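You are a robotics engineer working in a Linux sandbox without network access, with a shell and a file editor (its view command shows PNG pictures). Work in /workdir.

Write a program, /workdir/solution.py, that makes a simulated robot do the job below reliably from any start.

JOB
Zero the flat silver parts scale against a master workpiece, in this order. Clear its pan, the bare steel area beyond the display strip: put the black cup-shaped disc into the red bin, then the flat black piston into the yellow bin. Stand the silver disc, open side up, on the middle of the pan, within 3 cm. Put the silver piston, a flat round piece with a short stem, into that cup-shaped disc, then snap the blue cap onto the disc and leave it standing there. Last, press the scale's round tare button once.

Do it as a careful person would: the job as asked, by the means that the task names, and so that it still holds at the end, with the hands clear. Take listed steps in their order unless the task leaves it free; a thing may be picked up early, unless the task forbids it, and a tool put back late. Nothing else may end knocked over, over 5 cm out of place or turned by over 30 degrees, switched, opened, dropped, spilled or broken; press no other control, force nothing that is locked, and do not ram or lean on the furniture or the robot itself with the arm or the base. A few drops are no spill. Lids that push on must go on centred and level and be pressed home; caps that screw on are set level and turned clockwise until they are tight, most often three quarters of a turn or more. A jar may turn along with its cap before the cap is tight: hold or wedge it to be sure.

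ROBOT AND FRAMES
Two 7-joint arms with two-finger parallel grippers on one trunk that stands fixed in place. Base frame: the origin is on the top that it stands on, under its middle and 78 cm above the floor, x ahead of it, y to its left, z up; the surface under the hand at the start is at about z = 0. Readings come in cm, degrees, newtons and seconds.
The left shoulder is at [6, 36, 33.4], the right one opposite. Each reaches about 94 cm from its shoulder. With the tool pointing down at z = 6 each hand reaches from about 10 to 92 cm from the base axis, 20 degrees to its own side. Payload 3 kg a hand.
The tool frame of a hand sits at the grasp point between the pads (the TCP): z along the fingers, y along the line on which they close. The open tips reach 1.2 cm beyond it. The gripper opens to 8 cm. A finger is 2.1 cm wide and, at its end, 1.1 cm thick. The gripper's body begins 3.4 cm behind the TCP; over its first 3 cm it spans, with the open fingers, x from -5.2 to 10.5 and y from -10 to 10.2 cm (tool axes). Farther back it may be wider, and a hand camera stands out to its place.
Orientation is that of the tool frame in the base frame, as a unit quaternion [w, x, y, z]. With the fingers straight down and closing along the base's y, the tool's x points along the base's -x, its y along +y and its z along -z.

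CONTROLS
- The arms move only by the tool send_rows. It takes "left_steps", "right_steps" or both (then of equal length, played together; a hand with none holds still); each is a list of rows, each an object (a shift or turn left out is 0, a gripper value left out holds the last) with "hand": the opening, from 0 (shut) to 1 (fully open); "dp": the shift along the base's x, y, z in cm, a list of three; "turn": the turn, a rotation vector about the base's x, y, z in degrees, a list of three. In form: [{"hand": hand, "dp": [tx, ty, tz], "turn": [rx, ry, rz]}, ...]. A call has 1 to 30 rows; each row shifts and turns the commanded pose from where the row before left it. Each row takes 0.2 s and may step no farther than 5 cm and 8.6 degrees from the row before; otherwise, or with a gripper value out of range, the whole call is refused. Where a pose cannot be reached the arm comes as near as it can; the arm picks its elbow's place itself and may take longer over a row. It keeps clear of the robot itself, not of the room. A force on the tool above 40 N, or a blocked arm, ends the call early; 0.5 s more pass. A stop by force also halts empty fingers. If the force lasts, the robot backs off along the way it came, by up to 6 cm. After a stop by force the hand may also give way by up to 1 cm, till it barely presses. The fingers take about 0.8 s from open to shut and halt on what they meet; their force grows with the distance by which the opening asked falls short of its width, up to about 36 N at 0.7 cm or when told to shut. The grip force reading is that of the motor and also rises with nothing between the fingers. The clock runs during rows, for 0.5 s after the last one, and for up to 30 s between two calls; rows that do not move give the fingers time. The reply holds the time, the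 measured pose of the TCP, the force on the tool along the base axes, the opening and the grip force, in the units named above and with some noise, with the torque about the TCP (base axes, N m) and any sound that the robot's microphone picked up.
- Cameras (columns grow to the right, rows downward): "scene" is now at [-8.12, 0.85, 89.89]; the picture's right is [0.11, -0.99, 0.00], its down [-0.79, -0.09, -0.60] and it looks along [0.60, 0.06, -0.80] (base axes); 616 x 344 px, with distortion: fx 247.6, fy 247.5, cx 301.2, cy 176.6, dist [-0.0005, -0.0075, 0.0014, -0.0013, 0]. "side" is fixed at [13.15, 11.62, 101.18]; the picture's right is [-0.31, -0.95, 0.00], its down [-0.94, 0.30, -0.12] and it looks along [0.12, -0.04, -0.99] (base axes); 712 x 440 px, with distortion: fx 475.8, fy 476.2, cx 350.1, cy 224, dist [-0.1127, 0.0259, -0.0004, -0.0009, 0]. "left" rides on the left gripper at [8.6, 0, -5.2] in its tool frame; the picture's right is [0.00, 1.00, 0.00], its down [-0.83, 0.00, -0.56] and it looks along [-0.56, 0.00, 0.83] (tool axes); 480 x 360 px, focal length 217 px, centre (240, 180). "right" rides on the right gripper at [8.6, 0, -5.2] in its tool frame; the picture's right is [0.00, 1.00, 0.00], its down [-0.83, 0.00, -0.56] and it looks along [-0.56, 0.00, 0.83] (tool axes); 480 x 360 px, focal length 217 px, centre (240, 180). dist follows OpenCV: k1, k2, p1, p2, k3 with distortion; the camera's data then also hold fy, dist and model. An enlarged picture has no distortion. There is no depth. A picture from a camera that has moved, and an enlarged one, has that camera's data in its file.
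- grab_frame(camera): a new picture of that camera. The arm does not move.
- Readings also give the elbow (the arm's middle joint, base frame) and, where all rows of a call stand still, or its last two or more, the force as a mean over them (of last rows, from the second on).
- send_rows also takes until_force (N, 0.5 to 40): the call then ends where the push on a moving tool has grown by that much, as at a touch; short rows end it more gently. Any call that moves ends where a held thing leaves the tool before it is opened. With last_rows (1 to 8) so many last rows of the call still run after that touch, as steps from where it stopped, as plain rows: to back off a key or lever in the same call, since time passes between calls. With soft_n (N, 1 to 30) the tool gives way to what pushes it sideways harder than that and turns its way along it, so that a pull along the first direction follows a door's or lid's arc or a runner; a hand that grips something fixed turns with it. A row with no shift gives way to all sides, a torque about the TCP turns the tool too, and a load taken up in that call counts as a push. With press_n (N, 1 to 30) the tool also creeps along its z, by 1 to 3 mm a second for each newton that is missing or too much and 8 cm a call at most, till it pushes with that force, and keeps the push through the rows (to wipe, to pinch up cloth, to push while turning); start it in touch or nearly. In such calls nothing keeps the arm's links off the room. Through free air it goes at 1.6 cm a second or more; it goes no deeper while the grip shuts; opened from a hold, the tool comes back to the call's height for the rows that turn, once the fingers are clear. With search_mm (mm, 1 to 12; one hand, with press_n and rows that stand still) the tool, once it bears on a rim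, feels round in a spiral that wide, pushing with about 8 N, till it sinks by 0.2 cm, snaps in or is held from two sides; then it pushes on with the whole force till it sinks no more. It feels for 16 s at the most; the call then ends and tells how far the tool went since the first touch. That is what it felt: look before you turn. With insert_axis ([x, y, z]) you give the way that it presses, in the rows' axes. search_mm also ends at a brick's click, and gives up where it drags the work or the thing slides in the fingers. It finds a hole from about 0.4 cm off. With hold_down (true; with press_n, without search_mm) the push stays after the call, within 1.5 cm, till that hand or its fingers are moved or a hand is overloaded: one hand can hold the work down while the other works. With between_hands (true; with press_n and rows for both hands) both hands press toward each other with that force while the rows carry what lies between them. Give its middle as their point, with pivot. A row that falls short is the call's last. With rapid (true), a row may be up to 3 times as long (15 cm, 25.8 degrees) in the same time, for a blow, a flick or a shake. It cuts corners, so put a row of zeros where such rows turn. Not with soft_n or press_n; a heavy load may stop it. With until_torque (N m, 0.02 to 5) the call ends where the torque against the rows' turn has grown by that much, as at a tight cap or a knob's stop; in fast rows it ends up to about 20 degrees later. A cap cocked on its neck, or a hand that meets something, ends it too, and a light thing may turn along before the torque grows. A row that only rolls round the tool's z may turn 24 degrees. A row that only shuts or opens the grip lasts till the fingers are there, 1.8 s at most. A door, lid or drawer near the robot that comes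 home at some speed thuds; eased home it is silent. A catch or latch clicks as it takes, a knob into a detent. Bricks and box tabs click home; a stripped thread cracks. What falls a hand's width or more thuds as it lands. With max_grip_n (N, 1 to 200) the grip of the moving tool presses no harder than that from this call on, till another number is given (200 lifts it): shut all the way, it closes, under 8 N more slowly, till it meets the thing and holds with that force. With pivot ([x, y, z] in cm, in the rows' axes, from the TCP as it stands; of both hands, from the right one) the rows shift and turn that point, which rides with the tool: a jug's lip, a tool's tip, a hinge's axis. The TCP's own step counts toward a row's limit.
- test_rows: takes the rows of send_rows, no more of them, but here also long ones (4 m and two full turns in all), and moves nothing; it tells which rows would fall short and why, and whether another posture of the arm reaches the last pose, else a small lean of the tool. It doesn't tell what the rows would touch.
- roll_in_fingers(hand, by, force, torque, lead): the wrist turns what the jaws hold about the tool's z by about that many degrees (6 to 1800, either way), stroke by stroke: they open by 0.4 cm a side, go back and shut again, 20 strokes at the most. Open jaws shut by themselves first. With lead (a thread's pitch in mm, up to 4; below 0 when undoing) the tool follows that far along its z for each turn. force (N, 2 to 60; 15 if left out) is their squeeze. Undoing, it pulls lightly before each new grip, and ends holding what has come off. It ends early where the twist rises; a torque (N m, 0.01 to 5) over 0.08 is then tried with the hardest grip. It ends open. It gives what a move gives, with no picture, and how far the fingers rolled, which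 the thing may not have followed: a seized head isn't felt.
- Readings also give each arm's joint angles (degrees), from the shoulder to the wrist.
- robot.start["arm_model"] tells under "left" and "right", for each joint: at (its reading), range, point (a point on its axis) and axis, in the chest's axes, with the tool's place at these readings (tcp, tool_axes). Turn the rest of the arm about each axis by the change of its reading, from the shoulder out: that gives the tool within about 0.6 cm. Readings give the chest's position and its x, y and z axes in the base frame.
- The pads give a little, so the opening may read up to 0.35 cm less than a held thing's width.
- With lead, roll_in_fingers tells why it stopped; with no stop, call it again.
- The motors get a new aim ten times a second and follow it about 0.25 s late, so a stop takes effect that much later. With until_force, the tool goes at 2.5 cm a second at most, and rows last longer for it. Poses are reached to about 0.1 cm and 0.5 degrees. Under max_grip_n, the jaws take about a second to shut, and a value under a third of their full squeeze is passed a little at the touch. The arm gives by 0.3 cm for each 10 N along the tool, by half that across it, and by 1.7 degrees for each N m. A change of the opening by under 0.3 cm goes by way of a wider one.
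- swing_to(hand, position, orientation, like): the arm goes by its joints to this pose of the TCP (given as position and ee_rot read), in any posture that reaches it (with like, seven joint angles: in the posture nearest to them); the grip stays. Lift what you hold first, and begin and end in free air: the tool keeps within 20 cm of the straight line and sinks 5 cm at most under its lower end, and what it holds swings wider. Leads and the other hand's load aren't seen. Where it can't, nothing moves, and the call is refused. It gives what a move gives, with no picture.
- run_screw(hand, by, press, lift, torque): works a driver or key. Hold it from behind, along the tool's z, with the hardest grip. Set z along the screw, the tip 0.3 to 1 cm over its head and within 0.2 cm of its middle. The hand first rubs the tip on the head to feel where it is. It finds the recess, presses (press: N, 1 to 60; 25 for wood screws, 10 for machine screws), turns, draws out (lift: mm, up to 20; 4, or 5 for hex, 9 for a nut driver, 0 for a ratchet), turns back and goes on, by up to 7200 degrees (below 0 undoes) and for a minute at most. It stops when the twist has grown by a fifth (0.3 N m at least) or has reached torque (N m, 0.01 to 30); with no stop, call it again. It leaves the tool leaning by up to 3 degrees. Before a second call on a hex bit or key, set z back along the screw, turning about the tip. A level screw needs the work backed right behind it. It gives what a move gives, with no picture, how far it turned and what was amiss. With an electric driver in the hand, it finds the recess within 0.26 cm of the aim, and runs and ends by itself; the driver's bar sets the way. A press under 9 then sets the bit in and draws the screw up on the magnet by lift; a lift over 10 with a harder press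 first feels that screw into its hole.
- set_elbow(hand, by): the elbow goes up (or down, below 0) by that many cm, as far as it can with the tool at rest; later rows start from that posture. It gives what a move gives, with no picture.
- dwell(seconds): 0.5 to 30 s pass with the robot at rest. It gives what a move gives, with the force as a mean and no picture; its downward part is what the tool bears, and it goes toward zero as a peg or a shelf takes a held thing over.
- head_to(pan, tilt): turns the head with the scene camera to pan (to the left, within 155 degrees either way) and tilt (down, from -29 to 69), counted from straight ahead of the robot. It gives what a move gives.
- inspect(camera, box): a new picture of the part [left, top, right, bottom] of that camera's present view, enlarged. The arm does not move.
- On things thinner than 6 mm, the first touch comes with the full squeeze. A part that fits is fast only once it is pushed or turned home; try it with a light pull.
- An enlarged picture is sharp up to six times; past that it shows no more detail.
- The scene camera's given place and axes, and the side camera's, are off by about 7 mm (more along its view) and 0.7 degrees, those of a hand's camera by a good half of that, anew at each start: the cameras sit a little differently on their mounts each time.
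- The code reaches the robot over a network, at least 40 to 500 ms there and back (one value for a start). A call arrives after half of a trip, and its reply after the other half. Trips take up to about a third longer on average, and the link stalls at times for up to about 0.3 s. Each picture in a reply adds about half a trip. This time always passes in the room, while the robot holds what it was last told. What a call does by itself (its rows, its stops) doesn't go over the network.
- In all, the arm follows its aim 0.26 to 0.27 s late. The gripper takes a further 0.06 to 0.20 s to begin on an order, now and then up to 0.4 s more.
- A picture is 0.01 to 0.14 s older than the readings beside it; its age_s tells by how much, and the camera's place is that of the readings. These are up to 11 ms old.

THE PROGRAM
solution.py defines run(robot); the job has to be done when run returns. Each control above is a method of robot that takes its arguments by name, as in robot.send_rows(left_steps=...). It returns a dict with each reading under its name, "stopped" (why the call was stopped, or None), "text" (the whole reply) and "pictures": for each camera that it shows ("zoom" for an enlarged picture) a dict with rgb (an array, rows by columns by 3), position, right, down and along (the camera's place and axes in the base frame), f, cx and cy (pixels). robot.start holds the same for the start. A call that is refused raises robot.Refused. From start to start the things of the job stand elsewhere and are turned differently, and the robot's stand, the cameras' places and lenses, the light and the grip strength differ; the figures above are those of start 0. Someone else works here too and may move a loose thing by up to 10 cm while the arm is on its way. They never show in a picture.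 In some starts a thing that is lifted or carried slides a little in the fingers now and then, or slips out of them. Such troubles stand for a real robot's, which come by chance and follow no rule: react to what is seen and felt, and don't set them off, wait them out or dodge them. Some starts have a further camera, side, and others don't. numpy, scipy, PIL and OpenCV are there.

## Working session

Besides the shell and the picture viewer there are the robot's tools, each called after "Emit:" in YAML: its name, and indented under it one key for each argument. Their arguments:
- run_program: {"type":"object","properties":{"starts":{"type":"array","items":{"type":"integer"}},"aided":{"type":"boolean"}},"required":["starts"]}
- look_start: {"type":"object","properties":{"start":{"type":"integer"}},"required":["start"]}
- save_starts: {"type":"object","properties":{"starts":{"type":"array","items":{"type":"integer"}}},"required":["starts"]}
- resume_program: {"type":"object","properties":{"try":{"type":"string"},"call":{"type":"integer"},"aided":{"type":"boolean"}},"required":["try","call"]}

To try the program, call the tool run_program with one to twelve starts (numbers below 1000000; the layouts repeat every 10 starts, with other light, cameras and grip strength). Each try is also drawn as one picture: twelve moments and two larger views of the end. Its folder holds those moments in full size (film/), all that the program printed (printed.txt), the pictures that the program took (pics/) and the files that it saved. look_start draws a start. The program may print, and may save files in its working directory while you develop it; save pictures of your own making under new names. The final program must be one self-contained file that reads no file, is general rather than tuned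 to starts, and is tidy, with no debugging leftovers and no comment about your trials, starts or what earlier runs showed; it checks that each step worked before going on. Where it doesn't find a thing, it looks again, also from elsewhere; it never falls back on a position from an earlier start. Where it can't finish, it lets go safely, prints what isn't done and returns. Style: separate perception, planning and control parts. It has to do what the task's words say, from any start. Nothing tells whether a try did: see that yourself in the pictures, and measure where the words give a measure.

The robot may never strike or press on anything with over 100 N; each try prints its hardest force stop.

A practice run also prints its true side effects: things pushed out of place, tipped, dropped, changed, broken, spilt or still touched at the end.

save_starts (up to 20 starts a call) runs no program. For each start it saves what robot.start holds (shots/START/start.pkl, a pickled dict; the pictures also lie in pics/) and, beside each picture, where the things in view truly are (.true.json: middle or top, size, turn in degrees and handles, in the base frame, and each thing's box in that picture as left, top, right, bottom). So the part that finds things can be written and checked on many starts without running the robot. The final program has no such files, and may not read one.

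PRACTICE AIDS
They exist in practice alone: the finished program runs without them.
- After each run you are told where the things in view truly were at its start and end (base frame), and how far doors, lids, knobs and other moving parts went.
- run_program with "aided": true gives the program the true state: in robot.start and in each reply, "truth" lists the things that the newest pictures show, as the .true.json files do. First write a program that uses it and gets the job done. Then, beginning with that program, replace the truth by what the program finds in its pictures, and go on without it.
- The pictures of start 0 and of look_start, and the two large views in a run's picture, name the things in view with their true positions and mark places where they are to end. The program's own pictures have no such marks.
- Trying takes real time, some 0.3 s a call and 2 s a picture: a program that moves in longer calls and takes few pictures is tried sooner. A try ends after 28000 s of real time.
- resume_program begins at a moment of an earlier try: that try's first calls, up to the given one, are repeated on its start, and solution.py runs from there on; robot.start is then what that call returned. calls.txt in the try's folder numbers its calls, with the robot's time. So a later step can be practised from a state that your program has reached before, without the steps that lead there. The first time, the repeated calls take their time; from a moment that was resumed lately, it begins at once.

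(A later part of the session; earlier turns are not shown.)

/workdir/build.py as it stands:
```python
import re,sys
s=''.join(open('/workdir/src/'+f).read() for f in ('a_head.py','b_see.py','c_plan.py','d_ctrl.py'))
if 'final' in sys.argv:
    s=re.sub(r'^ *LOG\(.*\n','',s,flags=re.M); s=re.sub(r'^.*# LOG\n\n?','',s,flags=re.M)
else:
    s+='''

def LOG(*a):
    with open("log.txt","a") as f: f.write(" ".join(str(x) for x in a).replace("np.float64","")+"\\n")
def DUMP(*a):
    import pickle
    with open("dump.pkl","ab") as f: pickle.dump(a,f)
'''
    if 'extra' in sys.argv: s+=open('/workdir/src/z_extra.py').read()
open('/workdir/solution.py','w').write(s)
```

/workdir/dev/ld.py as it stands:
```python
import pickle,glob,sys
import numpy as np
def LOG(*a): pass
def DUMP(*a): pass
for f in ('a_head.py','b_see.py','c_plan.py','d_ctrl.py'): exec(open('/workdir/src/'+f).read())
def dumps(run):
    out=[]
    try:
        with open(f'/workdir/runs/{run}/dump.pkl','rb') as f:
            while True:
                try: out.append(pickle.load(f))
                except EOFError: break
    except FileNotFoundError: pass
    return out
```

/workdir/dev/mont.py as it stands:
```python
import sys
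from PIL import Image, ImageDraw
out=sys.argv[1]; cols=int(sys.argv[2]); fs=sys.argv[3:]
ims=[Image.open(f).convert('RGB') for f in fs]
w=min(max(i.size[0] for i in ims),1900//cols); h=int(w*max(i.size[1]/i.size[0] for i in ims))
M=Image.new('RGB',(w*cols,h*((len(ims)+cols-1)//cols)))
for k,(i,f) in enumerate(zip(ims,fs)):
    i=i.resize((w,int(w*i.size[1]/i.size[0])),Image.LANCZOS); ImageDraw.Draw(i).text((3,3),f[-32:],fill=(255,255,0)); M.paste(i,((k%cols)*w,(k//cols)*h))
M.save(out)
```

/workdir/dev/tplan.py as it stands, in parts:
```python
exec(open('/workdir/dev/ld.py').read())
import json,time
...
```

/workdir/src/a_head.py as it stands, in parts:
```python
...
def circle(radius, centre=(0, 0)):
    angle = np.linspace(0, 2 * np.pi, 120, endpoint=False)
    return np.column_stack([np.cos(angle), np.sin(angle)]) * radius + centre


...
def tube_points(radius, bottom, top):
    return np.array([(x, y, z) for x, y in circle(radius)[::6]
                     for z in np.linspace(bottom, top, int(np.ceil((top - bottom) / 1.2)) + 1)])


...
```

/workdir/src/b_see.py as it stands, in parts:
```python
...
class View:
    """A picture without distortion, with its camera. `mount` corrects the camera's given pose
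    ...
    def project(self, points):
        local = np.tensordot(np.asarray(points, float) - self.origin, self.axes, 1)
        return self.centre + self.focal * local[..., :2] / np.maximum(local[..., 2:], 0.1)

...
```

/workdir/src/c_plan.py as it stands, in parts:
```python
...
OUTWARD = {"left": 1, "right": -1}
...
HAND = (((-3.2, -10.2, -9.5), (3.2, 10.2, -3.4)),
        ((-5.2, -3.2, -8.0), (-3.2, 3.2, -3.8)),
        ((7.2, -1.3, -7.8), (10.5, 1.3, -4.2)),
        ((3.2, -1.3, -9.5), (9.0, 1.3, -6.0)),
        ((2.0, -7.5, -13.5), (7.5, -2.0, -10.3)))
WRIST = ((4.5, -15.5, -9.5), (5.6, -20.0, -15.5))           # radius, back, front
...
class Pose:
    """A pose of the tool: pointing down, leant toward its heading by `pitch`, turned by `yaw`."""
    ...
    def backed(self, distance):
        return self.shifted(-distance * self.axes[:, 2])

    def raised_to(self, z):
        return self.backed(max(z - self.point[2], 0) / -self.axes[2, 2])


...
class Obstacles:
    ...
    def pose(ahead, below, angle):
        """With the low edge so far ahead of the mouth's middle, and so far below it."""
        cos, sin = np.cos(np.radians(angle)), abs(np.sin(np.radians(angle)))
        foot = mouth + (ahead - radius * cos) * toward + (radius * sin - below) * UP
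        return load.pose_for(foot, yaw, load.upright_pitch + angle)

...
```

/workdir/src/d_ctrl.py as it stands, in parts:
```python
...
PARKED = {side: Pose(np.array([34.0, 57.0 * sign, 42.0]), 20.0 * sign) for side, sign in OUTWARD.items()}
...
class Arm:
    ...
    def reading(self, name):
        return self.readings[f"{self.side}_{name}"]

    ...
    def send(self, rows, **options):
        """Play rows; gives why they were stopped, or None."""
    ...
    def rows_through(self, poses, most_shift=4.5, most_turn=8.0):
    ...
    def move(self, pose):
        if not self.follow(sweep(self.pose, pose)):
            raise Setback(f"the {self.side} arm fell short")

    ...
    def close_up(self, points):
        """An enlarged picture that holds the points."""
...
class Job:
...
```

```bash
cd /workdir && grep -v -E "^(stroke|load|cup|scale|J )" runs/022_start46/log.txt | cut -c1-250 | awk 'NR<32 || NR>62' | head -75; grep -B3 -m1 "met something" runs/022_start46/log.txt; ls runs/022_start46/pics/*.png | tail -8
```

```text
pallet (50.2,10.2,0) 0.31
sight blue cap [41.  -5.7  0. ] -> [40.68 -5.54  0.62] 0.72
sight black disc [27.15  1.6   1.8 ] -> [27.16  1.61  2.05] 0.75
sight black piston [35.75  6.4   1.8 ] -> [35.52  6.36  2.6 ] 0.68
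sight silver disc [19.9 18.3  0. ] -> [19.92 18.1   0.44] 0.66
sight silver piston [41.  10.6  0. ] -> [40.92 10.57  0.13] 0.69
survey (31, 0, 28) (30.3,6.6,0) None {'red': (38.5,30.2,338), 'yellow': (42.1,-18.2,107)} {'blue cap': [41.0, -5.6, 0.0], 'black disc': [27.2, 1.6, 1.8], 'black piston': [35.8, 6.5, 1.8], 'silver disc': [19.9, 18.4, 0.0], 'silver piston': [41.0, 10.6
pallet (49.8,10.2,0) 0.6
survey (53, 4, 36) (30.3,6.6,0) (49.8,10.2,0) {'red': (38.3,30.0,338), 'yellow': (41.9,-18.1,107)} {'blue cap': [41.0, -5.6, 0.0], 'black disc': [27.2, 1.6, 1.8], 'black piston': [35.8, 6.5, 1.8], 'silver disc': [19.9, 18.4, 0.0], 'silver piston': [4
plan black disc right Pose(point=array([27.18861487,  1.62385239,  3.9867523 ]), yaw=(110.0), pitch=20)
calibrated black disc right [-0.2  -0.19  0.36] [ 0.31 -0.12 -0.01] [0.06 0.16 0.09 0.16 0.15 0.06 0.14]
follow red (39.7,31.2,83) 0.99 0.0
sight black disc [27.19  1.62  1.8 ] -> [26.88  1.33  1.78] 0.67
sight black disc [26.89  1.31  1.8 ] -> [26.9   1.32  1.8 ] 0.63
gripped black disc 3.89 [-0.12  0.05  0.04]
SETBACK there is no room to put the black disc down [26.78  1.38  4.03] 120.3
set down [-0.12  0.05  0.01]
plan black disc None None
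UNWIND
sight black disc [28.44  1.14  1.8 ] -> [28.59  1.13  1.66] 0.71
survey ((28.692711471229995), (1.3437295984453945), 24) (29.9,6.2,0) (49.8,10.2,0) {'red': (38.1,29.5,338), 'yellow': (42.1,-19.6,288)} {'blue cap': [41.0, -5.6, 0.0], 'black piston': [35.8, 6.5, 1.8], 'silver disc': [19.9, 18.4, 0.0], 'silver piston
SETBACK there is no room to grasp the black disc [28.78  1.16 24.08] 188.8
plan black disc right Pose(point=array([28.55527814,  1.12561645,  3.9867523 ]), yaw=(100.0), pitch=20)
follow red (38.2,29.7,338) 0.48 0.0
sight black disc [28.56  1.13  1.8 ] -> [28.54  1.12  1.79] 0.65
sight black disc [28.54  1.11  1.8 ] -> [28.53  1.12  1.82] 0.56
gripped black disc 3.83 [-0.22 -0.07  0.06]
follow red (38.2,29.3,338) 0.97 0.0
bin pose Pose(point=array([37.78628691, 29.22486851,  4.51017226]), yaw=(40.0), pitch=(30.02859231557326)) right
set down [ 0.09  0.01 -0.44]
follow red (38.2,29.3,337) 1.0 0.0
plan blue cap right Pose(point=array([40.99332951, -5.63975887,  1.55      ]), yaw=(100.0), pitch=0)
follow red (38.0,29.6,157) 0.38 0.0
follow yellow (39.4,-17.6,27) 0.26 0.0
sight blue cap [40.99 -5.64  0.  ] -> [ 4.049e+01 -5.920e+00  2.000e-02] 0.71
sight blue cap [40.49 -5.91  0.  ] -> [ 4.051e+01 -5.920e+00  2.000e-02] 0.66
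SETBACK the fingers met something above the blue cap [40.39 -5.9   8.5 ] 440.7
plan blue cap right Pose(point=array([40.4897986 , -5.90728815,  1.55      ]), yaw=(100.0), pitch=0)
follow red (37.4,30.0,158) 0.45 0.0
follow yellow (39.6,-17.7,30) 0.26 0.0
sight blue cap [40.49 -5.91  0.  ] -> [ 4.052e+01 -5.900e+00  1.000e-02] 0.72
sight blue cap [40.52 -5.89  0.  ] -> [ 4.051e+01 -5.920e+00  2.000e-02] 0.68
SETBACK the fingers met something above the blue cap [40.59 -5.91  8.59] 455.9
plan blue cap right Pose(point=array([40.52266507, -5.89204717,  1.55      ]), yaw=(100.0), pitch=0)
follow red (37.5,30.0,158) 0.47 0.0
follow yellow (39.4,-17.6,27) 0.25 0.0
sight blue cap [40.52 -5.89  0.  ] -> [ 4.052e+01 -5.900e+00  3.000e-02] 0.71
sight blue cap [40.52 -5.88  0.  ] -> [ 4.051e+01 -5.880e+00  2.000e-02] 0.67
SETBACK the fingers met something above the blue cap [40.51 -6.05  8.5 ] 470.2
plan blue cap right Pose(point=array([40.51914693, -5.87554918,  1.55      ]), yaw=(100.0), pitch=0)
follow red (37.9,29.8,158) 0.42 0.0
follow yellow (39.4,-17.6,28) 0.26 0.0
sight blue cap [40.52 -5.88  0.  ] -> [ 4.05e+01 -5.91e+00  4.00e-02] 0.71
sight blue cap [40.49 -5.89  0.  ] -> [ 4.05e+01 -5.88e+00  2.00e-02] 0.67
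SETBACK the fingers met something above the blue cap [40.41 -5.92  8.36] 484.7
plan blue cap right Pose(point=array([40.49427869, -5.89013878,  1.55      ]), yaw=(100.0), pitch=0)
follow red (38.0,29.7,158) 0.37 0.0
follow yellow (39.4,-17.6,26) 0.26 0.0
sight blue cap [40.49 -5.89  0.  ] -> [ 4.05e+01 -5.90e+00  1.00e-02] 0.72
sight blue cap [40.49 -5.89  0.  ] -> [ 4.052e+01 -5.900e+00  3.000e-02] 0.67
SETBACK the fingers met something above the blue cap [40.52 -5.92  8.62] 499.1
plan blue cap right Pose(point=array([40.49432759, -5.88770622,  1.55      ]), yaw=(100.0), pitch=0)
follow red (37.3,30.0,158) 0.39 0.0
follow yellow (39.6,-17.8,30) 0.26 0.0
sight blue cap [40.49 -5.89  0.  ] -> [ 4.052e+01 -5.900e+00  1.000e-02] 0.72
sight blue cap [40.52 -5.89  0.  ] -> [ 4.05e+01 -5.90e+00  2.00e-02] 0.67
SETBACK the fingers met something above the blue cap [40.61 -5.76  8.54] 513.7
sight blue cap [40.49 -5.91  0.  ] -> [ 4.051e+01 -5.920e+00  2.000e-02] 0.66
J right [68, 27, -20, 141, 38, 16, -87] [40.8, -5.9, 2.4]
J right [77, 17, -32, 144, 23, 23, -75] [40.4, -5.9, 8.5]
SETBACK the fingers met something above the blue cap [40.39 -5.9   8.5 ] 440.7
runs/022_start46/pics/189_zoom.png
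runs/022_start46/pics/191_zoom.png
runs/022_start46/pics/197_right.png
runs/022_start46/pics/198_zoom.png
runs/022_start46/pics/200_zoom.png
runs/022_start46/pics/205_right.png
runs/022_start46/pics/206_zoom.png
runs/022_start46/pics/208_zoom.png
```

View /workdir/runs/022_start46/film.png

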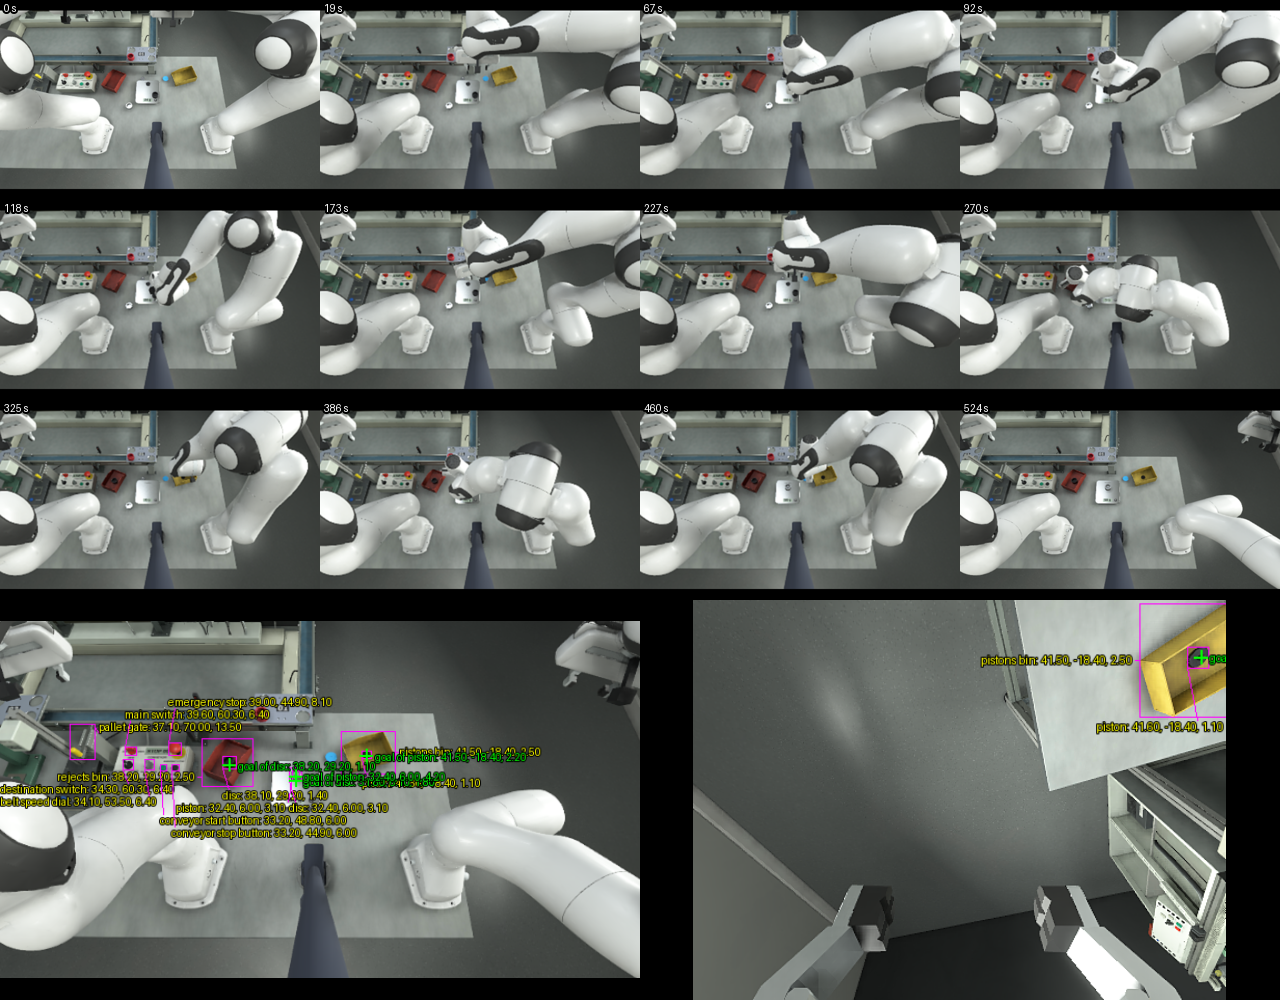

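```bash
cd /workdir && grep -h "plan blue cap" runs/017_start36/log.txt runs/012_start26/log.txt; grep "^follow\|^plan black" runs/022_start46/log.txt | head -20; ls runs/022_start46/film; python dev/mont.py /tmp/m.png 2 runs/022_start46/pics/205_right.png runs/022_start46/pics/208_zoom.png $(ls runs/022_start46/film/* | sed -n '11p') $(ls runs/022_start46/pics/*right.png | sed -n 3p)
```

```text
plan blue cap right Pose(point=array([40.03994921, -6.43722962,  1.55      ]), yaw=(100.0), pitch=0)
plan black disc right Pose(point=array([27.18861487,  1.62385239,  3.9867523 ]), yaw=(110.0), pitch=20)
follow red (39.7,31.2,83) 0.99 0.0
plan black disc None None
plan black disc right Pose(point=array([28.55527814,  1.12561645,  3.9867523 ]), yaw=(100.0), pitch=20)
follow red (38.2,29.7,338) 0.48 0.0
follow red (38.2,29.3,338) 0.97 0.0
follow red (38.2,29.3,337) 1.0 0.0
plan black piston right Pose(point=array([35.80901445,  6.52442172,  3.77      ]), yaw=(20.0), pitch=0)
follow red (40.0,31.3,69) 0.91 0.0
follow yellow (41.6,-18.3,108) 1.0 0.0
follow yellow (41.6,-18.3,107) 1.0 0.0
follow yellow (41.6,-18.3,107) 1.0 0.0
follow red (40.0,31.3,67) 0.69 0.0
follow red (36.9,32.6,67) 0.77 0.0
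follow red (39.6,31.6,69) 0.51 0.0
follow yellow (41.2,-18.5,105) 0.75 0.0
follow red (38.0,29.6,157) 0.38 0.0
follow yellow (39.4,-17.6,27) 0.26 0.0
follow red (37.4,30.0,158) 0.45 0.0
follow yellow (39.6,-17.7,30) 0.26 0.0
00_0s.png
01_19s.png
02_67s.png
03_92s.png
04_118s.png
05_173s.png
06_227s.png
07_270s.png
08_325s.png
09_386s.png
10_460s.png
11_524s.png
```

View /tmp/m.png

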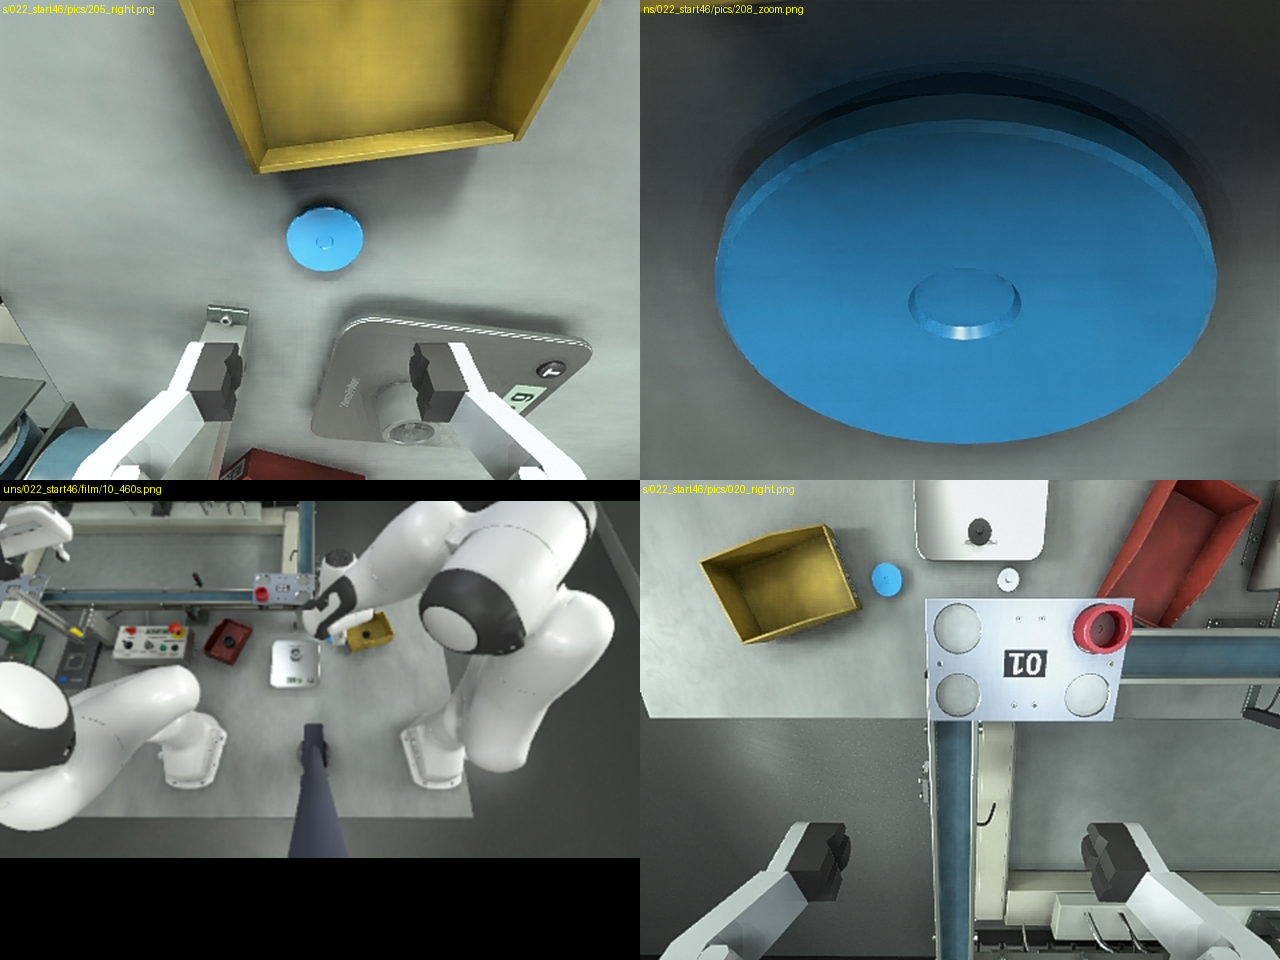

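```bash
cd /workdir && grep -B3 "met something" runs/022_start46/log.txt | grep "^J" | awk 'NR%2==1'; tail -12 runs/022_start46/calls.txt; cat > src/z_extra.py <<'E'

def run(robot):
    robot.start["pictures"] = robot.grab_frame(camera="right")["pictures"]
    job = Job(robot); w = job.world; arm = job.arm
    print(arm.pose, arm.opening)
    arm.move(Pose(np.array([40.5,-5.9,8.5]),100,0))
    arm.move(Pose(np.array([40.5,-5.9,3.4]),100,0))
    for k in range(9):
        hit = arm.send([{"dp":[0,0,-0.1]}]*2+[{}]*3)
        print(hit, arm.point, arm.reading('wrist_force'), arm.reading('moment'), arm.reading('joint angles'))
        if np.linalg.norm(arm.reading('wrist_force'))>10: break
    robot.grab_frame(camera="scene"); robot.head_to(pan=-5,tilt=60); robot.inspect(camera="scene", box=[240,110,380,190])
    arm.move(Pose(np.array([40.5,-5.9,8.5]),100,0))
E
python build.py extra
```

```text
J right [68, 27, -20, 141, 38, 16, -87] [40.8, -5.9, 2.4]
J right [68, 27, -20, 141, 37, 15, -86] [40.4, -5.9, 2.2]
J right [68, 27, -20, 141, 35, 16, -85] [40.6, -6.0, 2.6]
J right [67, 26, -20, 142, 36, 16, -85] [40.4, -5.9, 2.6]
J right [67, 26, -19, 141, 36, 15, -86] [40.5, -5.8, 2.6]
J right [67, 27, -19, 141, 35, 15, -84] [40.5, -5.8, 2.4]
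171 496.8 s send_rows
172 499.1 s send_rows
173 501.4 s send_rows
174 503.6 s send_rows
175 504.0 s grab_frame
176 505.4 s inspect
177 508.6 s send_rows
178 509.0 s inspect
179 511.1 s send_rows
180 513.7 s send_rows
181 520.7 s send_rows
182 523.9 s send_rows
```

Emit:
resume_program:
  try: "022_start46"
  call: 180

```text
start 46: the program ran to its end; ended at 534 s after 16 calls; force stops 0; side effects: none; picture: runs/023_start46/film.png
truly, at the start (base frame, cm): disc middle [26.9, 1.2, 2.9], turned -35.0 degrees; rejects bin middle [38.2, 29.2, 2.5], turned -23.0 degrees; piston middle [35.4, 6.0, 2.6], turned 106.0 degrees; pistons bin middle [41.5, -18.4, 2.5], turned 107.0 degrees; disc middle [19.7, 17.7, 1.3], turned -88.0 degrees; parts scale pan top [31.8, 6.1, 1.8], turned -90.0 degrees; piston middle [40.5, 10.0, 0.8], turned 0.0 degrees; parts scale tare button middle [23.8, 0.9, 1.9], slid to -0.0 (shut 0.0, open 0.2); pallet plate middle [49.5, 9.8, 13.0], turned 0.0 degrees; disc middle [46.4, 16.1, 16.1], turned 0.0 degrees; emergency stop middle [39.0, 44.9, 8.1], slid to 0.0 (shut 0.0, open 0.8); cap middle [40.5, -6.0, 0.4], turned 0.0 degrees; conveyor stop button middle [33.2, 44.9, 6.0], slid to -0.0 (shut 0.0, open 0.4); conveyor start button middle [33.2, 48.8, 6.0], slid to -0.0 (shut 0.0, open 0.4); belt speed dial middle [34.1, 53.5, 6.4], turned to 0.0 degrees (shut -45.0, open 45.0); main switch middle [39.6, 60.3, 6.4], turned to 90.0 degrees (shut 0.0, open 90.0)
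truly, at the end (base frame, cm): disc middle [38.3, 30.1, 1.4], turned -97.0 degrees; rejects bin middle [38.2, 29.2, 2.5], turned -23.0 degrees; piston middle [41.6, -18.4, 1.1], turned 106.0 degrees; pistons bin middle [41.5, -18.4, 2.5], turned 107.0 degrees; disc middle [32.4, 6.1, 3.1], turned -76.0 degrees; parts scale pan top [31.8, 6.1, 1.8], turned -90.0 degrees; piston middle [32.4, 6.1, 3.1], turned 0.0 degrees; parts scale tare button middle [23.8, 0.9, 1.9], slid to -0.0 (shut 0.0, open 0.2); cap middle [40.5, -6.0, 0.4], turned 0.0 degrees; parts scale middle [30.0, 6.1, 0.9], turned -90.0 degrees; pallet plate middle [49.5, 9.8, 13.0], turned 0.0 degrees; disc middle [46.4, 16.1, 16.1], turned 0.0 degrees; pallet gate middle [37.1, 70.0, 13.5], slid to 0.0 (shut 0.0, open 2.4); destination switch middle [34.3, 60.3, 6.4], turned to -45.0 degrees (shut -45.0, open 45.0); belt speed dial middle [34.1, 53.5, 6.4], turned to 0.0 degrees (shut -45.0, open 45.0); main switch middle [39.6, 60.3, 6.4], turned to 90.0 degrees (shut 0.0, open 90.0)
truly, parts that move: parts scale tare button slides from 0 (shut) to 2 (open) mm: -0 at the start, -0 to -0 on the way, -0 at the end; emergency stop slides from 0 (shut) to 8 (open) mm: 0 at the start, 0 to 0 on the way, 0 at the end; conveyor stop button slides from 0 (shut) to 4 (open) mm: -0 at the start, -0 to -0 on the way, -0 at the end; conveyor start button slides from 0 (shut) to 4 (open) mm: -0 at the start, -0 to -0 on the way, -0 at the end; belt speed dial turns from -45 (shut) to 45 (open) degrees: 0 at the start, 0 to 0 on the way, 0 at the end; main switch turns from 0 (shut) to 90 (open) degrees: 90 at the start, 90 to 90 on the way, 90 at the end; pallet gate slides from 0 (shut) to 24 (open) mm: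 0 at the start, 0 to 0 on the way, 0 at the end; destination switch turns from -45 (shut) to 45 (open) degrees: -45 at the start, -45 to -45 on the way, -45 at the end
Pose(point=array([40.62, -5.75,  8.82]), yaw=np.float64(100.52077061343402), pitch=np.float64(-0.40769372688727945)) 5.74
None [40.55 -5.95  3.17] [-0.5, -1.5, 0.8] [0.12, 0.02, -0.08] [68.0, 25.5, -21.2, 141.6, 33.9, 17.0, -83.9]
None [40.49 -5.9   3.  ] [1.1, -1.9, 0.9] [0.3, -0.02, -0.13] [67.3, 25.7, -20.3, 141.7, 34.7, 16.2, -84.5]
None [40.49 -5.88  2.83] [-0.4, -3.0, 1.1] [0.34, -0.09, -0.18] [67.1, 25.9, -20.0, 141.7, 35.0, 15.8, -84.8]
None [40.46 -5.94  2.62] [0.7, -2.1, 1.3] [0.25, -0.1, -0.1] [66.9, 26.3, -19.8, 141.5, 35.1, 15.8, -84.9]
None [40.58 -5.96  2.33] [0.2, -2.0, -0.4] [0.15, -0.04, -0.08] [66.5, 26.9, -19.5, 141.2, 35.2, 15.7, -85.1]
None [40.52 -5.85  2.09] [-0.6, -2.5, 1.5] [0.37, -0.1, -0.17] [65.7, 27.1, -18.4, 141.1, 36.0, 15.0, -85.7]
None [40.41 -5.88  2.01] [0.0, -2.5, 0.9] [0.29, -0.08, -0.11] [65.9, 27.3, -18.5, 141.1, 36.0, 15.0, -85.6]
None [40.42 -5.89  1.81] [0.3, -2.3, 1.0] [0.2, -0.05, -0.08] [65.8, 27.6, -18.4, 141.0, 36.0, 15.0, -85.6]
None [40.47 -5.87  1.6 ] [0.7, -1.3, 1.1] [0.13, -0.01, -0.05] [65.6, 28.0, -18.2, 140.7, 36.0, 14.9, -85.7]
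```

```bash
cd /workdir && cat > src/z_extra.py <<'E'

def run(robot):
    job = Job(robot); R, L = job.arms['right'], job.arms['left']
    R.move(R.pose.raised_to(32)); L.move(L.pose.raised_to(34))
    R.move(Pose(np.array([42,-12,30.]),0,0))
    L.move(Pose(np.array([42,26,44.]),-90,50))
    for a,b in ((R,L),):
        for yaw in (0,45,90,135,180,-45):
            a.move(Pose(a.point,yaw,0))
            v=b.close_up(a.point+tube_points(13,-1,24))
            DUMP('wrist', v.picture, a.point, a.axes, yaw, a.side, a.reading('joint angles'))
    R.move(Pose(np.array([42,-12,30.]),0,0))
    R.move(Pose(np.array([42,-26,44.]),90,50))
    L.move(Pose(np.array([42,12,30.]),0,0))
    for a,b in ((L,R),):
        for yaw in (0,-90,-180):
            a.move(Pose(a.point,yaw,0))
            v=b.close_up(a.point+tube_points(13,-1,24))
            DUMP('wrist', v.picture, a.point, a.axes, yaw, a.side, a.reading('joint angles'))
E
python build.py extra
```

```text
(no output)
```

Emit:
run_program:
  starts: [0]
  aided: true

```text
start 0: the program ran to its end; ended at 63 s after 26 calls; force stops 0; side effects: none; picture: runs/024_start0/film.png
truly, at the start (base frame, cm): disc middle [30.8, 6.7, 2.9], turned -151.0 degrees; rejects bin middle [39.5, 31.0, 2.5], turned -84.0 degrees; piston middle [36.3, 13.3, 2.6], turned -117.0 degrees; pistons bin middle [49.5, -13.6, 2.5], turned 88.0 degrees; disc middle [25.3, 22.3, 1.3], turned 169.0 degrees; parts scale pan top [33.3, 10.2, 1.8], turned -90.0 degrees; piston middle [48.0, 10.4, 0.8], turned -123.0 degrees; parts scale tare button middle [25.3, 5.0, 1.9], slid to -0.0 (shut 0.0, open 0.2); pallet plate middle [59.5, 9.8, 13.0], turned 0.0 degrees; disc middle [56.4, 16.1, 16.1], turned 0.0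 degrees; emergency stop middle [49.0, 44.9, 8.1], slid to 0.0 (shut 0.0, open 0.8); conveyor start button middle [43.2, 48.8, 6.0], slid to -0.0 (shut 0.0, open 0.4); conveyor stop button middle [43.2, 44.9, 6.0], slid to -0.0 (shut 0.0, open 0.4); belt speed dial middle [44.1, 53.5, 6.4], turned to 0.0 degrees (shut -45.0, open 45.0); main switch middle [49.6, 60.3, 6.4], turned to 90.0 degrees (shut 0.0, open 90.0); pallet gate middle [47.1, 70.0, 13.5], slid to 0.0 (shut 0.0, open 2.4)
truly, at the end (base frame, cm): disc middle [30.8, 6.7, 2.9], turned -151.0 degrees; rejects bin middle [39.5, 31.0, 2.5], turned -84.0 degrees; piston middle [36.3, 13.3, 2.6], turned -117.0 degrees; pistons bin middle [49.5, -13.6, 2.5], turned 88.0 degrees; disc middle [25.3, 22.3, 1.3], turned 169.0 degrees; parts scale pan top [33.3, 10.2, 1.8], turned -90.0 degrees; piston middle [48.0, 10.4, 0.8], turned -123.0 degrees; parts scale tare button middle [25.3, 5.0, 1.9], slid to -0.0 (shut 0.0, open 0.2); disc middle [56.4, 16.1, 16.1], turned 0.0 degrees; pallet plate middle [59.5, 9.8, 13.0], turned 0.0 degrees; parts scale middle [31.5, 10.2, 0.9], turned -90.0 degrees; cap middle [42.0, -1.8, 0.4], turned 0.0 degrees; emergency stop middle [49.0, 44.9, 8.1], slid to 0.0 (shut 0.0, open 0.8); conveyor stop button middle [43.2, 44.9, 6.0], slid to -0.0 (shut 0.0, open 0.4); conveyor start button middle [43.2, 48.8, 6.0], slid to -0.0 (shut 0.0, open 0.4)
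truly, parts that move: parts scale tare button slides from 0 (shut) to 2 (open) mm: -0 at the start, -0 to -0 on the way, -0 at the end; emergency stop slides from 0 (shut) to 8 (open) mm: 0 at the start, 0 to 0 on the way, 0 at the end; conveyor start button slides from 0 (shut) to 4 (open) mm: -0 at the start, -0 to -0 on the way, -0 at the end; conveyor stop button slides from 0 (shut) to 4 (open) mm: -0 at the start, -0 to -0 on the way, -0 at the end; belt speed dial turns from -45 (shut) to 45 (open) degrees: 0 at the start, 0 to 0 on the way, 0 at the end; main switch turns from 0 (shut) to 90 (open) degrees: 90 at the start, 90 to 90 on the way, 90 at the end; pallet gate slides from 0 (shut) to 24 (open) mm: 0 at the start, 0 to 0 on the way, 0 at the end; destination switch turns from -45 (shut) to 45 (open) degrees: -45 at the start, -45 to -45 on the way, -45 at the end
```

```bash
cd /workdir && cat > dev/twrist.py <<'E'
exec(open('/workdir/dev/ld.py').read())
from PIL import Image
ims=[]
for _,pic,p,ax,yaw,side,j in dumps('024_start0'):
    v=View(pic); im=cv2.resize(pic['rgb'],None,fx=1.3,fy=1.3).copy()
    for lo,hi in HAND:
        c=np.array(list(itertools.product(*zip(lo,hi)))); px=v.project(p+c@ax.T)*1.3
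        for i in range(8):
            for k in range(i):
                if bin(i^k).count('1')==1: cv2.line(im,tuple(px[i].astype(int)),tuple(px[k].astype(int)),(255,0,0),1)
    for r,b,f in WRIST:
        for z in (b,f):
            px=v.project(p+np.column_stack([circle(r),np.full(120,z)])@ax.T)*1.3
            cv2.polylines(im,[px.astype(np.int32)],True,(0,200,0),1)
    cv2.putText(im,f'{side} {yaw}',(5,20),0,0.7,(255,255,0),2)
    ims.append(im)
Image.fromarray(np.vstack([np.hstack(ims[k:k+3]) for k in (0,3,6)])).save('/tmp/m.png')
E
python dev/twrist.py
```

```text
(no output)
```

View /tmp/m.png

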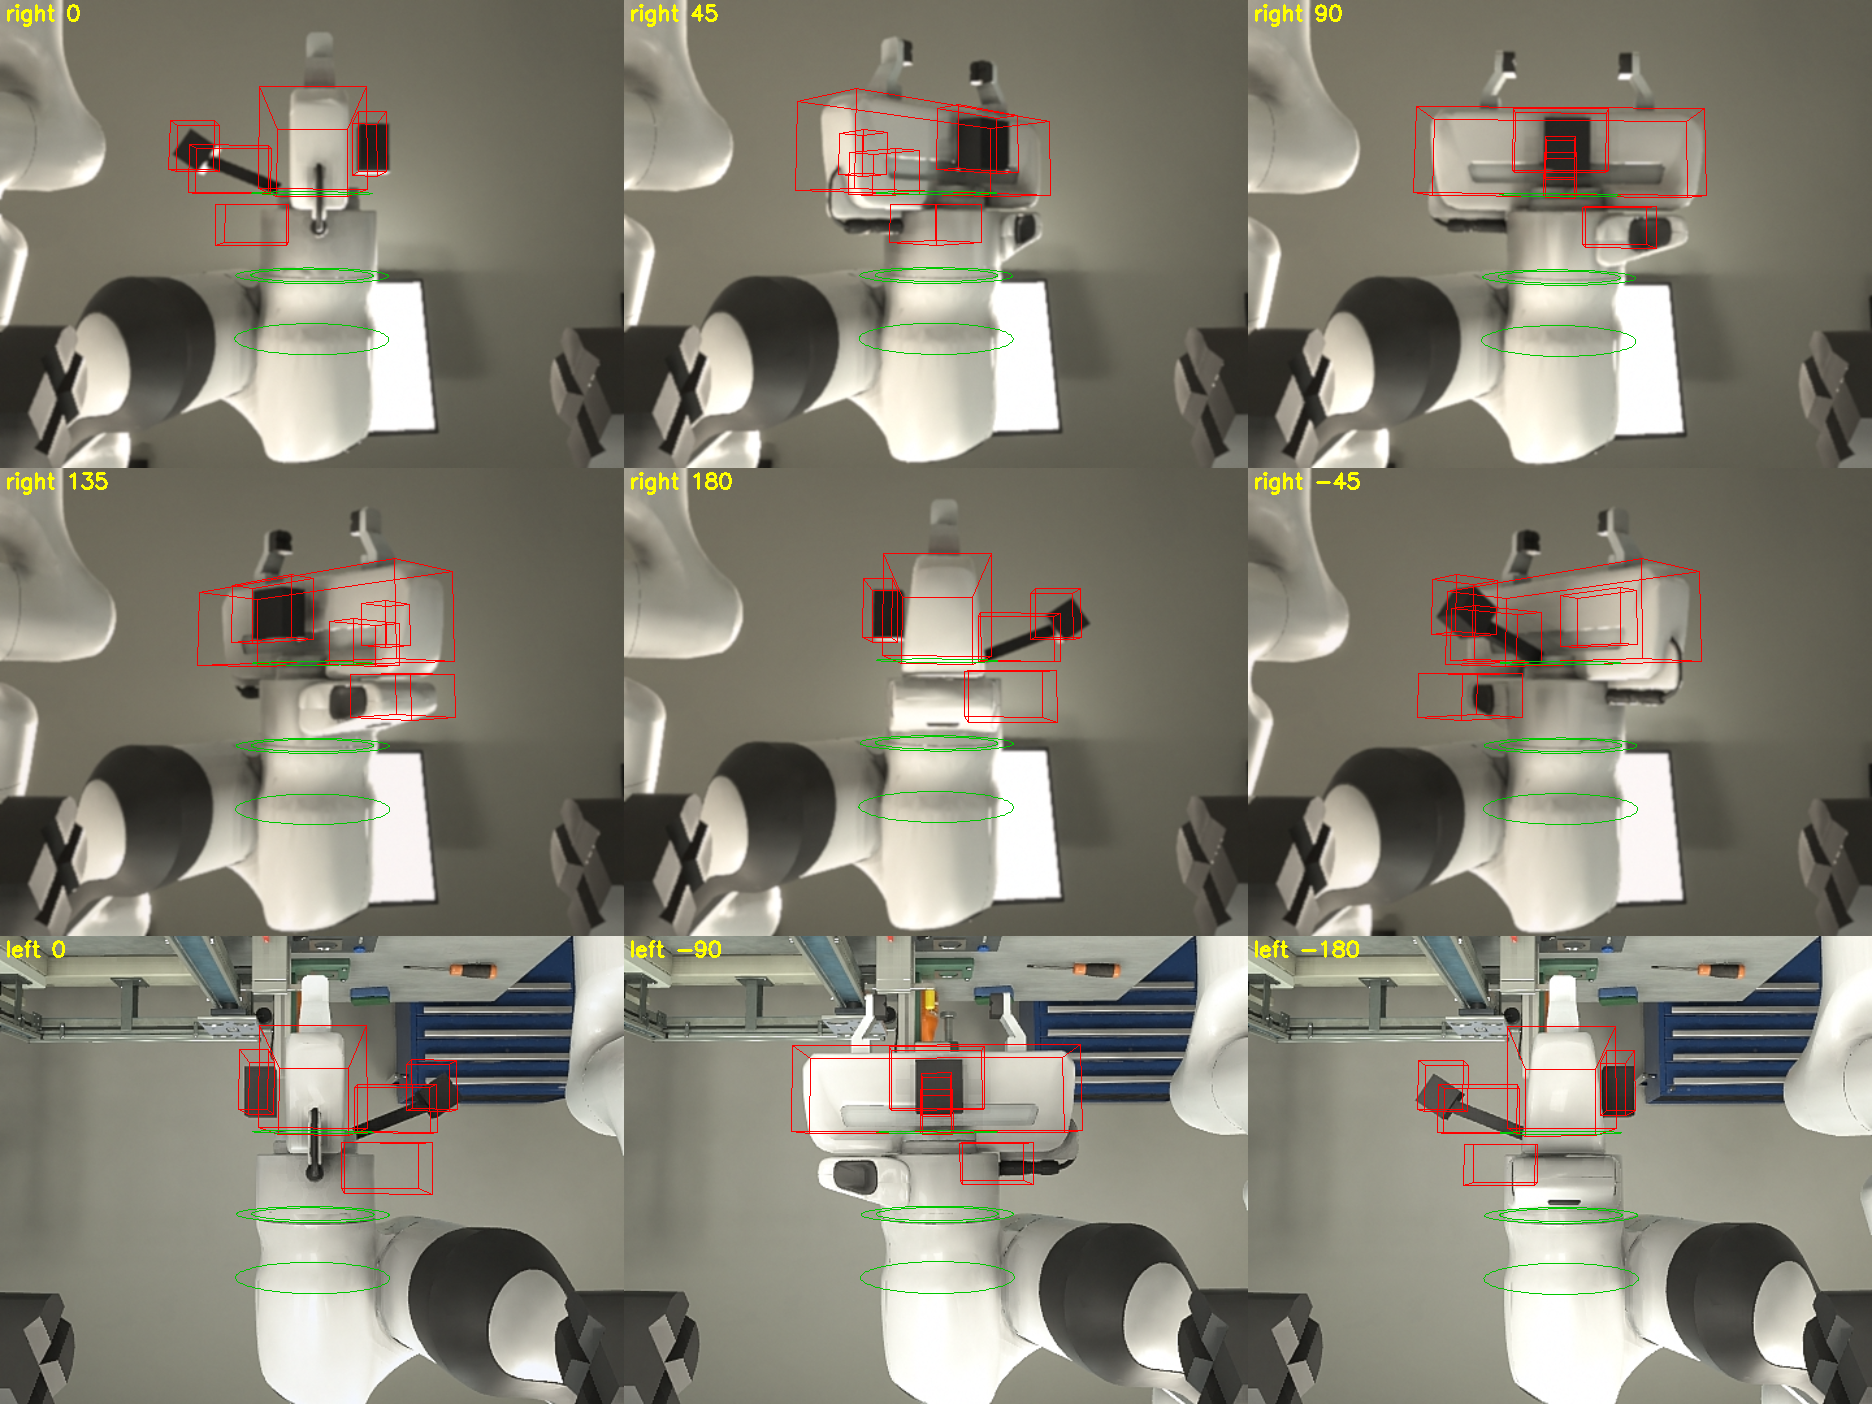

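```bash
cd /workdir && cat > src/z_extra.py <<'E'

def run(robot):
    job = Job(robot); R, L = job.arms['right'], job.arms['left']
    button=np.array([12.8,0.9,2.05])
    for arm in (R,L):
        s=OUTWARD[arm.side]
        if arm is L: R.move(PARKED['right'])
        arm.move(Pose(np.array([36.,15*s,30]),0,0))
        arm.move(Pose(np.array([28.,0,16]),-60*s,0))
        print(arm.side, arm.reading('joint angles'))
        for pitch in (0,5,10,15,20,-5,-10,-15,-20):
            line=[]
            for yaw in range(-20,251,15):
                if not (pitch==0 or np.cos(np.radians(yaw))*pitch<-0.5*abs(pitch)): line.append('.'); continue
                yaw*=-s
                pose=Pose(button,yaw,pitch).backed(1.2)
                mid=Pose(np.array([28.,0,12]),yaw,pitch)
                way=[Pose(mid.point,(yaw+arm.pose.yaw)/2,pitch/2),mid,pose.backed(7),pose]
                t=robot.test_rows(**{f'{arm.side}_steps':arm.rows_through(way,100,200)})['text']
                line.append('O' if 'every row is in reach' in t else 'b' if 'body' in t else 'a' if 'other arm' in t else 'j' if 'joint' in t else '?')
                if line[-1]!='O': LOG(arm.side,yaw,pitch,t)
            print(f'{pitch:4d}',' '.join(line))
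        arm.move(Pose(np.array([36.,15*s,30]),0,0))
E
python build.py extra; tail -1 runs/022_start43/calls.txt
```

```text
152 306.2 s send_rows
```

Emit:
resume_program:
  try: "022_start43"
  call: 4

```text
start 43: the program ran to its end; ended at 63 s after 159 calls; force stops 0; side effects: none; picture: runs/025_start43/film.png
truly, at the start (base frame, cm): disc middle [25.1, 2.6, 2.9], turned -81.0 degrees; rejects bin middle [26.4, 27.0, 2.5], turned -171.0 degrees; piston middle [23.5, 10.1, 2.6], turned 99.0 degrees; pistons bin middle [40.6, -28.5, 2.5], turned 78.0 degrees; disc middle [17.5, 17.0, 1.3], turned 0.0 degrees; parts scale pan top [20.8, 6.1, 1.8], turned -90.0 degrees; piston middle [36.9, 4.2, 0.8], turned -70.0 degrees; parts scale tare button middle [12.8, 0.9, 1.9], slid to -0.0 (shut 0.0, open 0.2); pallet plate middle [49.5, 9.8, 13.0], turned 0.0 degrees; disc middle [46.4, 16.1, 16.1], turned 0.0 degrees; emergency stop middle [39.0, 44.9, 8.1], slid to 0.0 (shut 0.0, open 0.8); conveyor stop button middle [33.2, 44.9, 6.0], slid to -0.0 (shut 0.0, open 0.4); conveyor start button middle [33.2, 48.8, 6.0], slid to -0.0 (shut 0.0, open 0.4); belt speed dial middle [34.1, 53.5, 6.4], turned to 0.0 degrees (shut -45.0, open 45.0); main switch middle [39.6, 60.3, 6.4], turned to 90.0 degrees (shut 0.0, open 90.0); cap middle [29.5, -6.0, 0.4], turned 0.0 degrees
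truly, at the end (base frame, cm): disc middle [25.1, 2.6, 2.9], turned -81.0 degrees; rejects bin middle [26.4, 27.0, 2.5], turned -171.0 degrees; piston middle [23.5, 10.1, 2.6], turned 99.0 degrees; pistons bin middle [40.6, -28.5, 2.5], turned 78.0 degrees; disc middle [17.5, 17.0, 1.3], turned 0.0 degrees; parts scale pan top [20.8, 6.1, 1.8], turned -90.0 degrees; piston middle [36.9, 4.2, 0.8], turned -70.0 degrees; parts scale tare button middle [12.8, 0.9, 1.9], slid to -0.0 (shut 0.0, open 0.2); disc middle [46.4, 16.1, 16.1], turned 0.0 degrees; pallet plate middle [49.5, 9.8, 13.0], turned 0.0 degrees; parts scale middle [19.0, 6.1, 0.9], turned -90.0 degrees; cap middle [29.5, -6.0, 0.4], turned 0.0 degrees; emergency stop middle [39.0, 44.9, 8.1], slid to 0.0 (shut 0.0, open 0.8); conveyor stop button middle [33.2, 44.9, 6.0], slid to -0.0 (shut 0.0, open 0.4); conveyor start button middle [33.2, 48.8, 6.0], slid to -0.0 (shut 0.0, open 0.4)
truly, parts that move: parts scale tare button slides from 0 (shut) to 2 (open) mm: -0 at the start, -0 to -0 on the way, -0 at the end; emergency stop slides from 0 (shut) to 8 (open) mm: 0 at the start, 0 to 0 on the way, 0 at the end; conveyor stop button slides from 0 (shut) to 4 (open) mm: -0 at the start, -0 to -0 on the way, -0 at the end; conveyor start button slides from 0 (shut) to 4 (open) mm: -0 at the start, -0 to -0 on the way, -0 at the end; belt speed dial turns from -45 (shut) to 45 (open) degrees: 0 at the start, 0 to 0 on the way, 0 at the end; main switch turns from 0 (shut) to 90 (open) degrees: 90 at the start, 90 to 90 on the way, 90 at the end; destination switch turns from -45 (shut) to 45 (open) degrees: -45 at the start, -45 to -45 on the way, -45 at the end; pallet gate slides from 0 (shut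) to 24 (open) mm: 0 at the start, 0 to 0 on the way, 0 at the end
right [42.9, -3.0, 16.0, 152.1, 1.4, 30.7, -2.4]
   0 O b b O O O b b b b O O O O O O O O b
   5 . . . . . . . . . . O O O O O O O O .
  10 . . . . . . . . . . O O O O O O O O .
  15 . . . . . . . . . . O O O O O O O O .
  20 . . . . . . . . . . O O O O O O O O .
  -5 O O O O O O . . . . . . . . . . . . .
 -10 O O O O O O . . . . . . . . . . . . .
 -15 O O O O O O . . . . . . . . . . . . .
 -20 O O O O O O . . . . . . . . . . . . .
left [23.6, -3.3, 35.6, 152.0, 4.3, 30.5, -4.5]
   0 O b b O O O b b b b O O O O O O O O b
   5 . . . . . . . . . . O O O O O O O O .
  10 . . . . . . . . . . O O O O O O O O .
  15 . . . . . . . . . . O O O O O O O O .
  20 . . . . . . . . . . O O O O O O O O .
  -5 O O O O O O . . . . . . . . . . . . .
 -10 O O O O O O . . . . . . . . . . . . .
 -15 O O O O O O . . . . . . . . . . . . .
 -20 O O O O O O . . . . . . . . . . . . .
```

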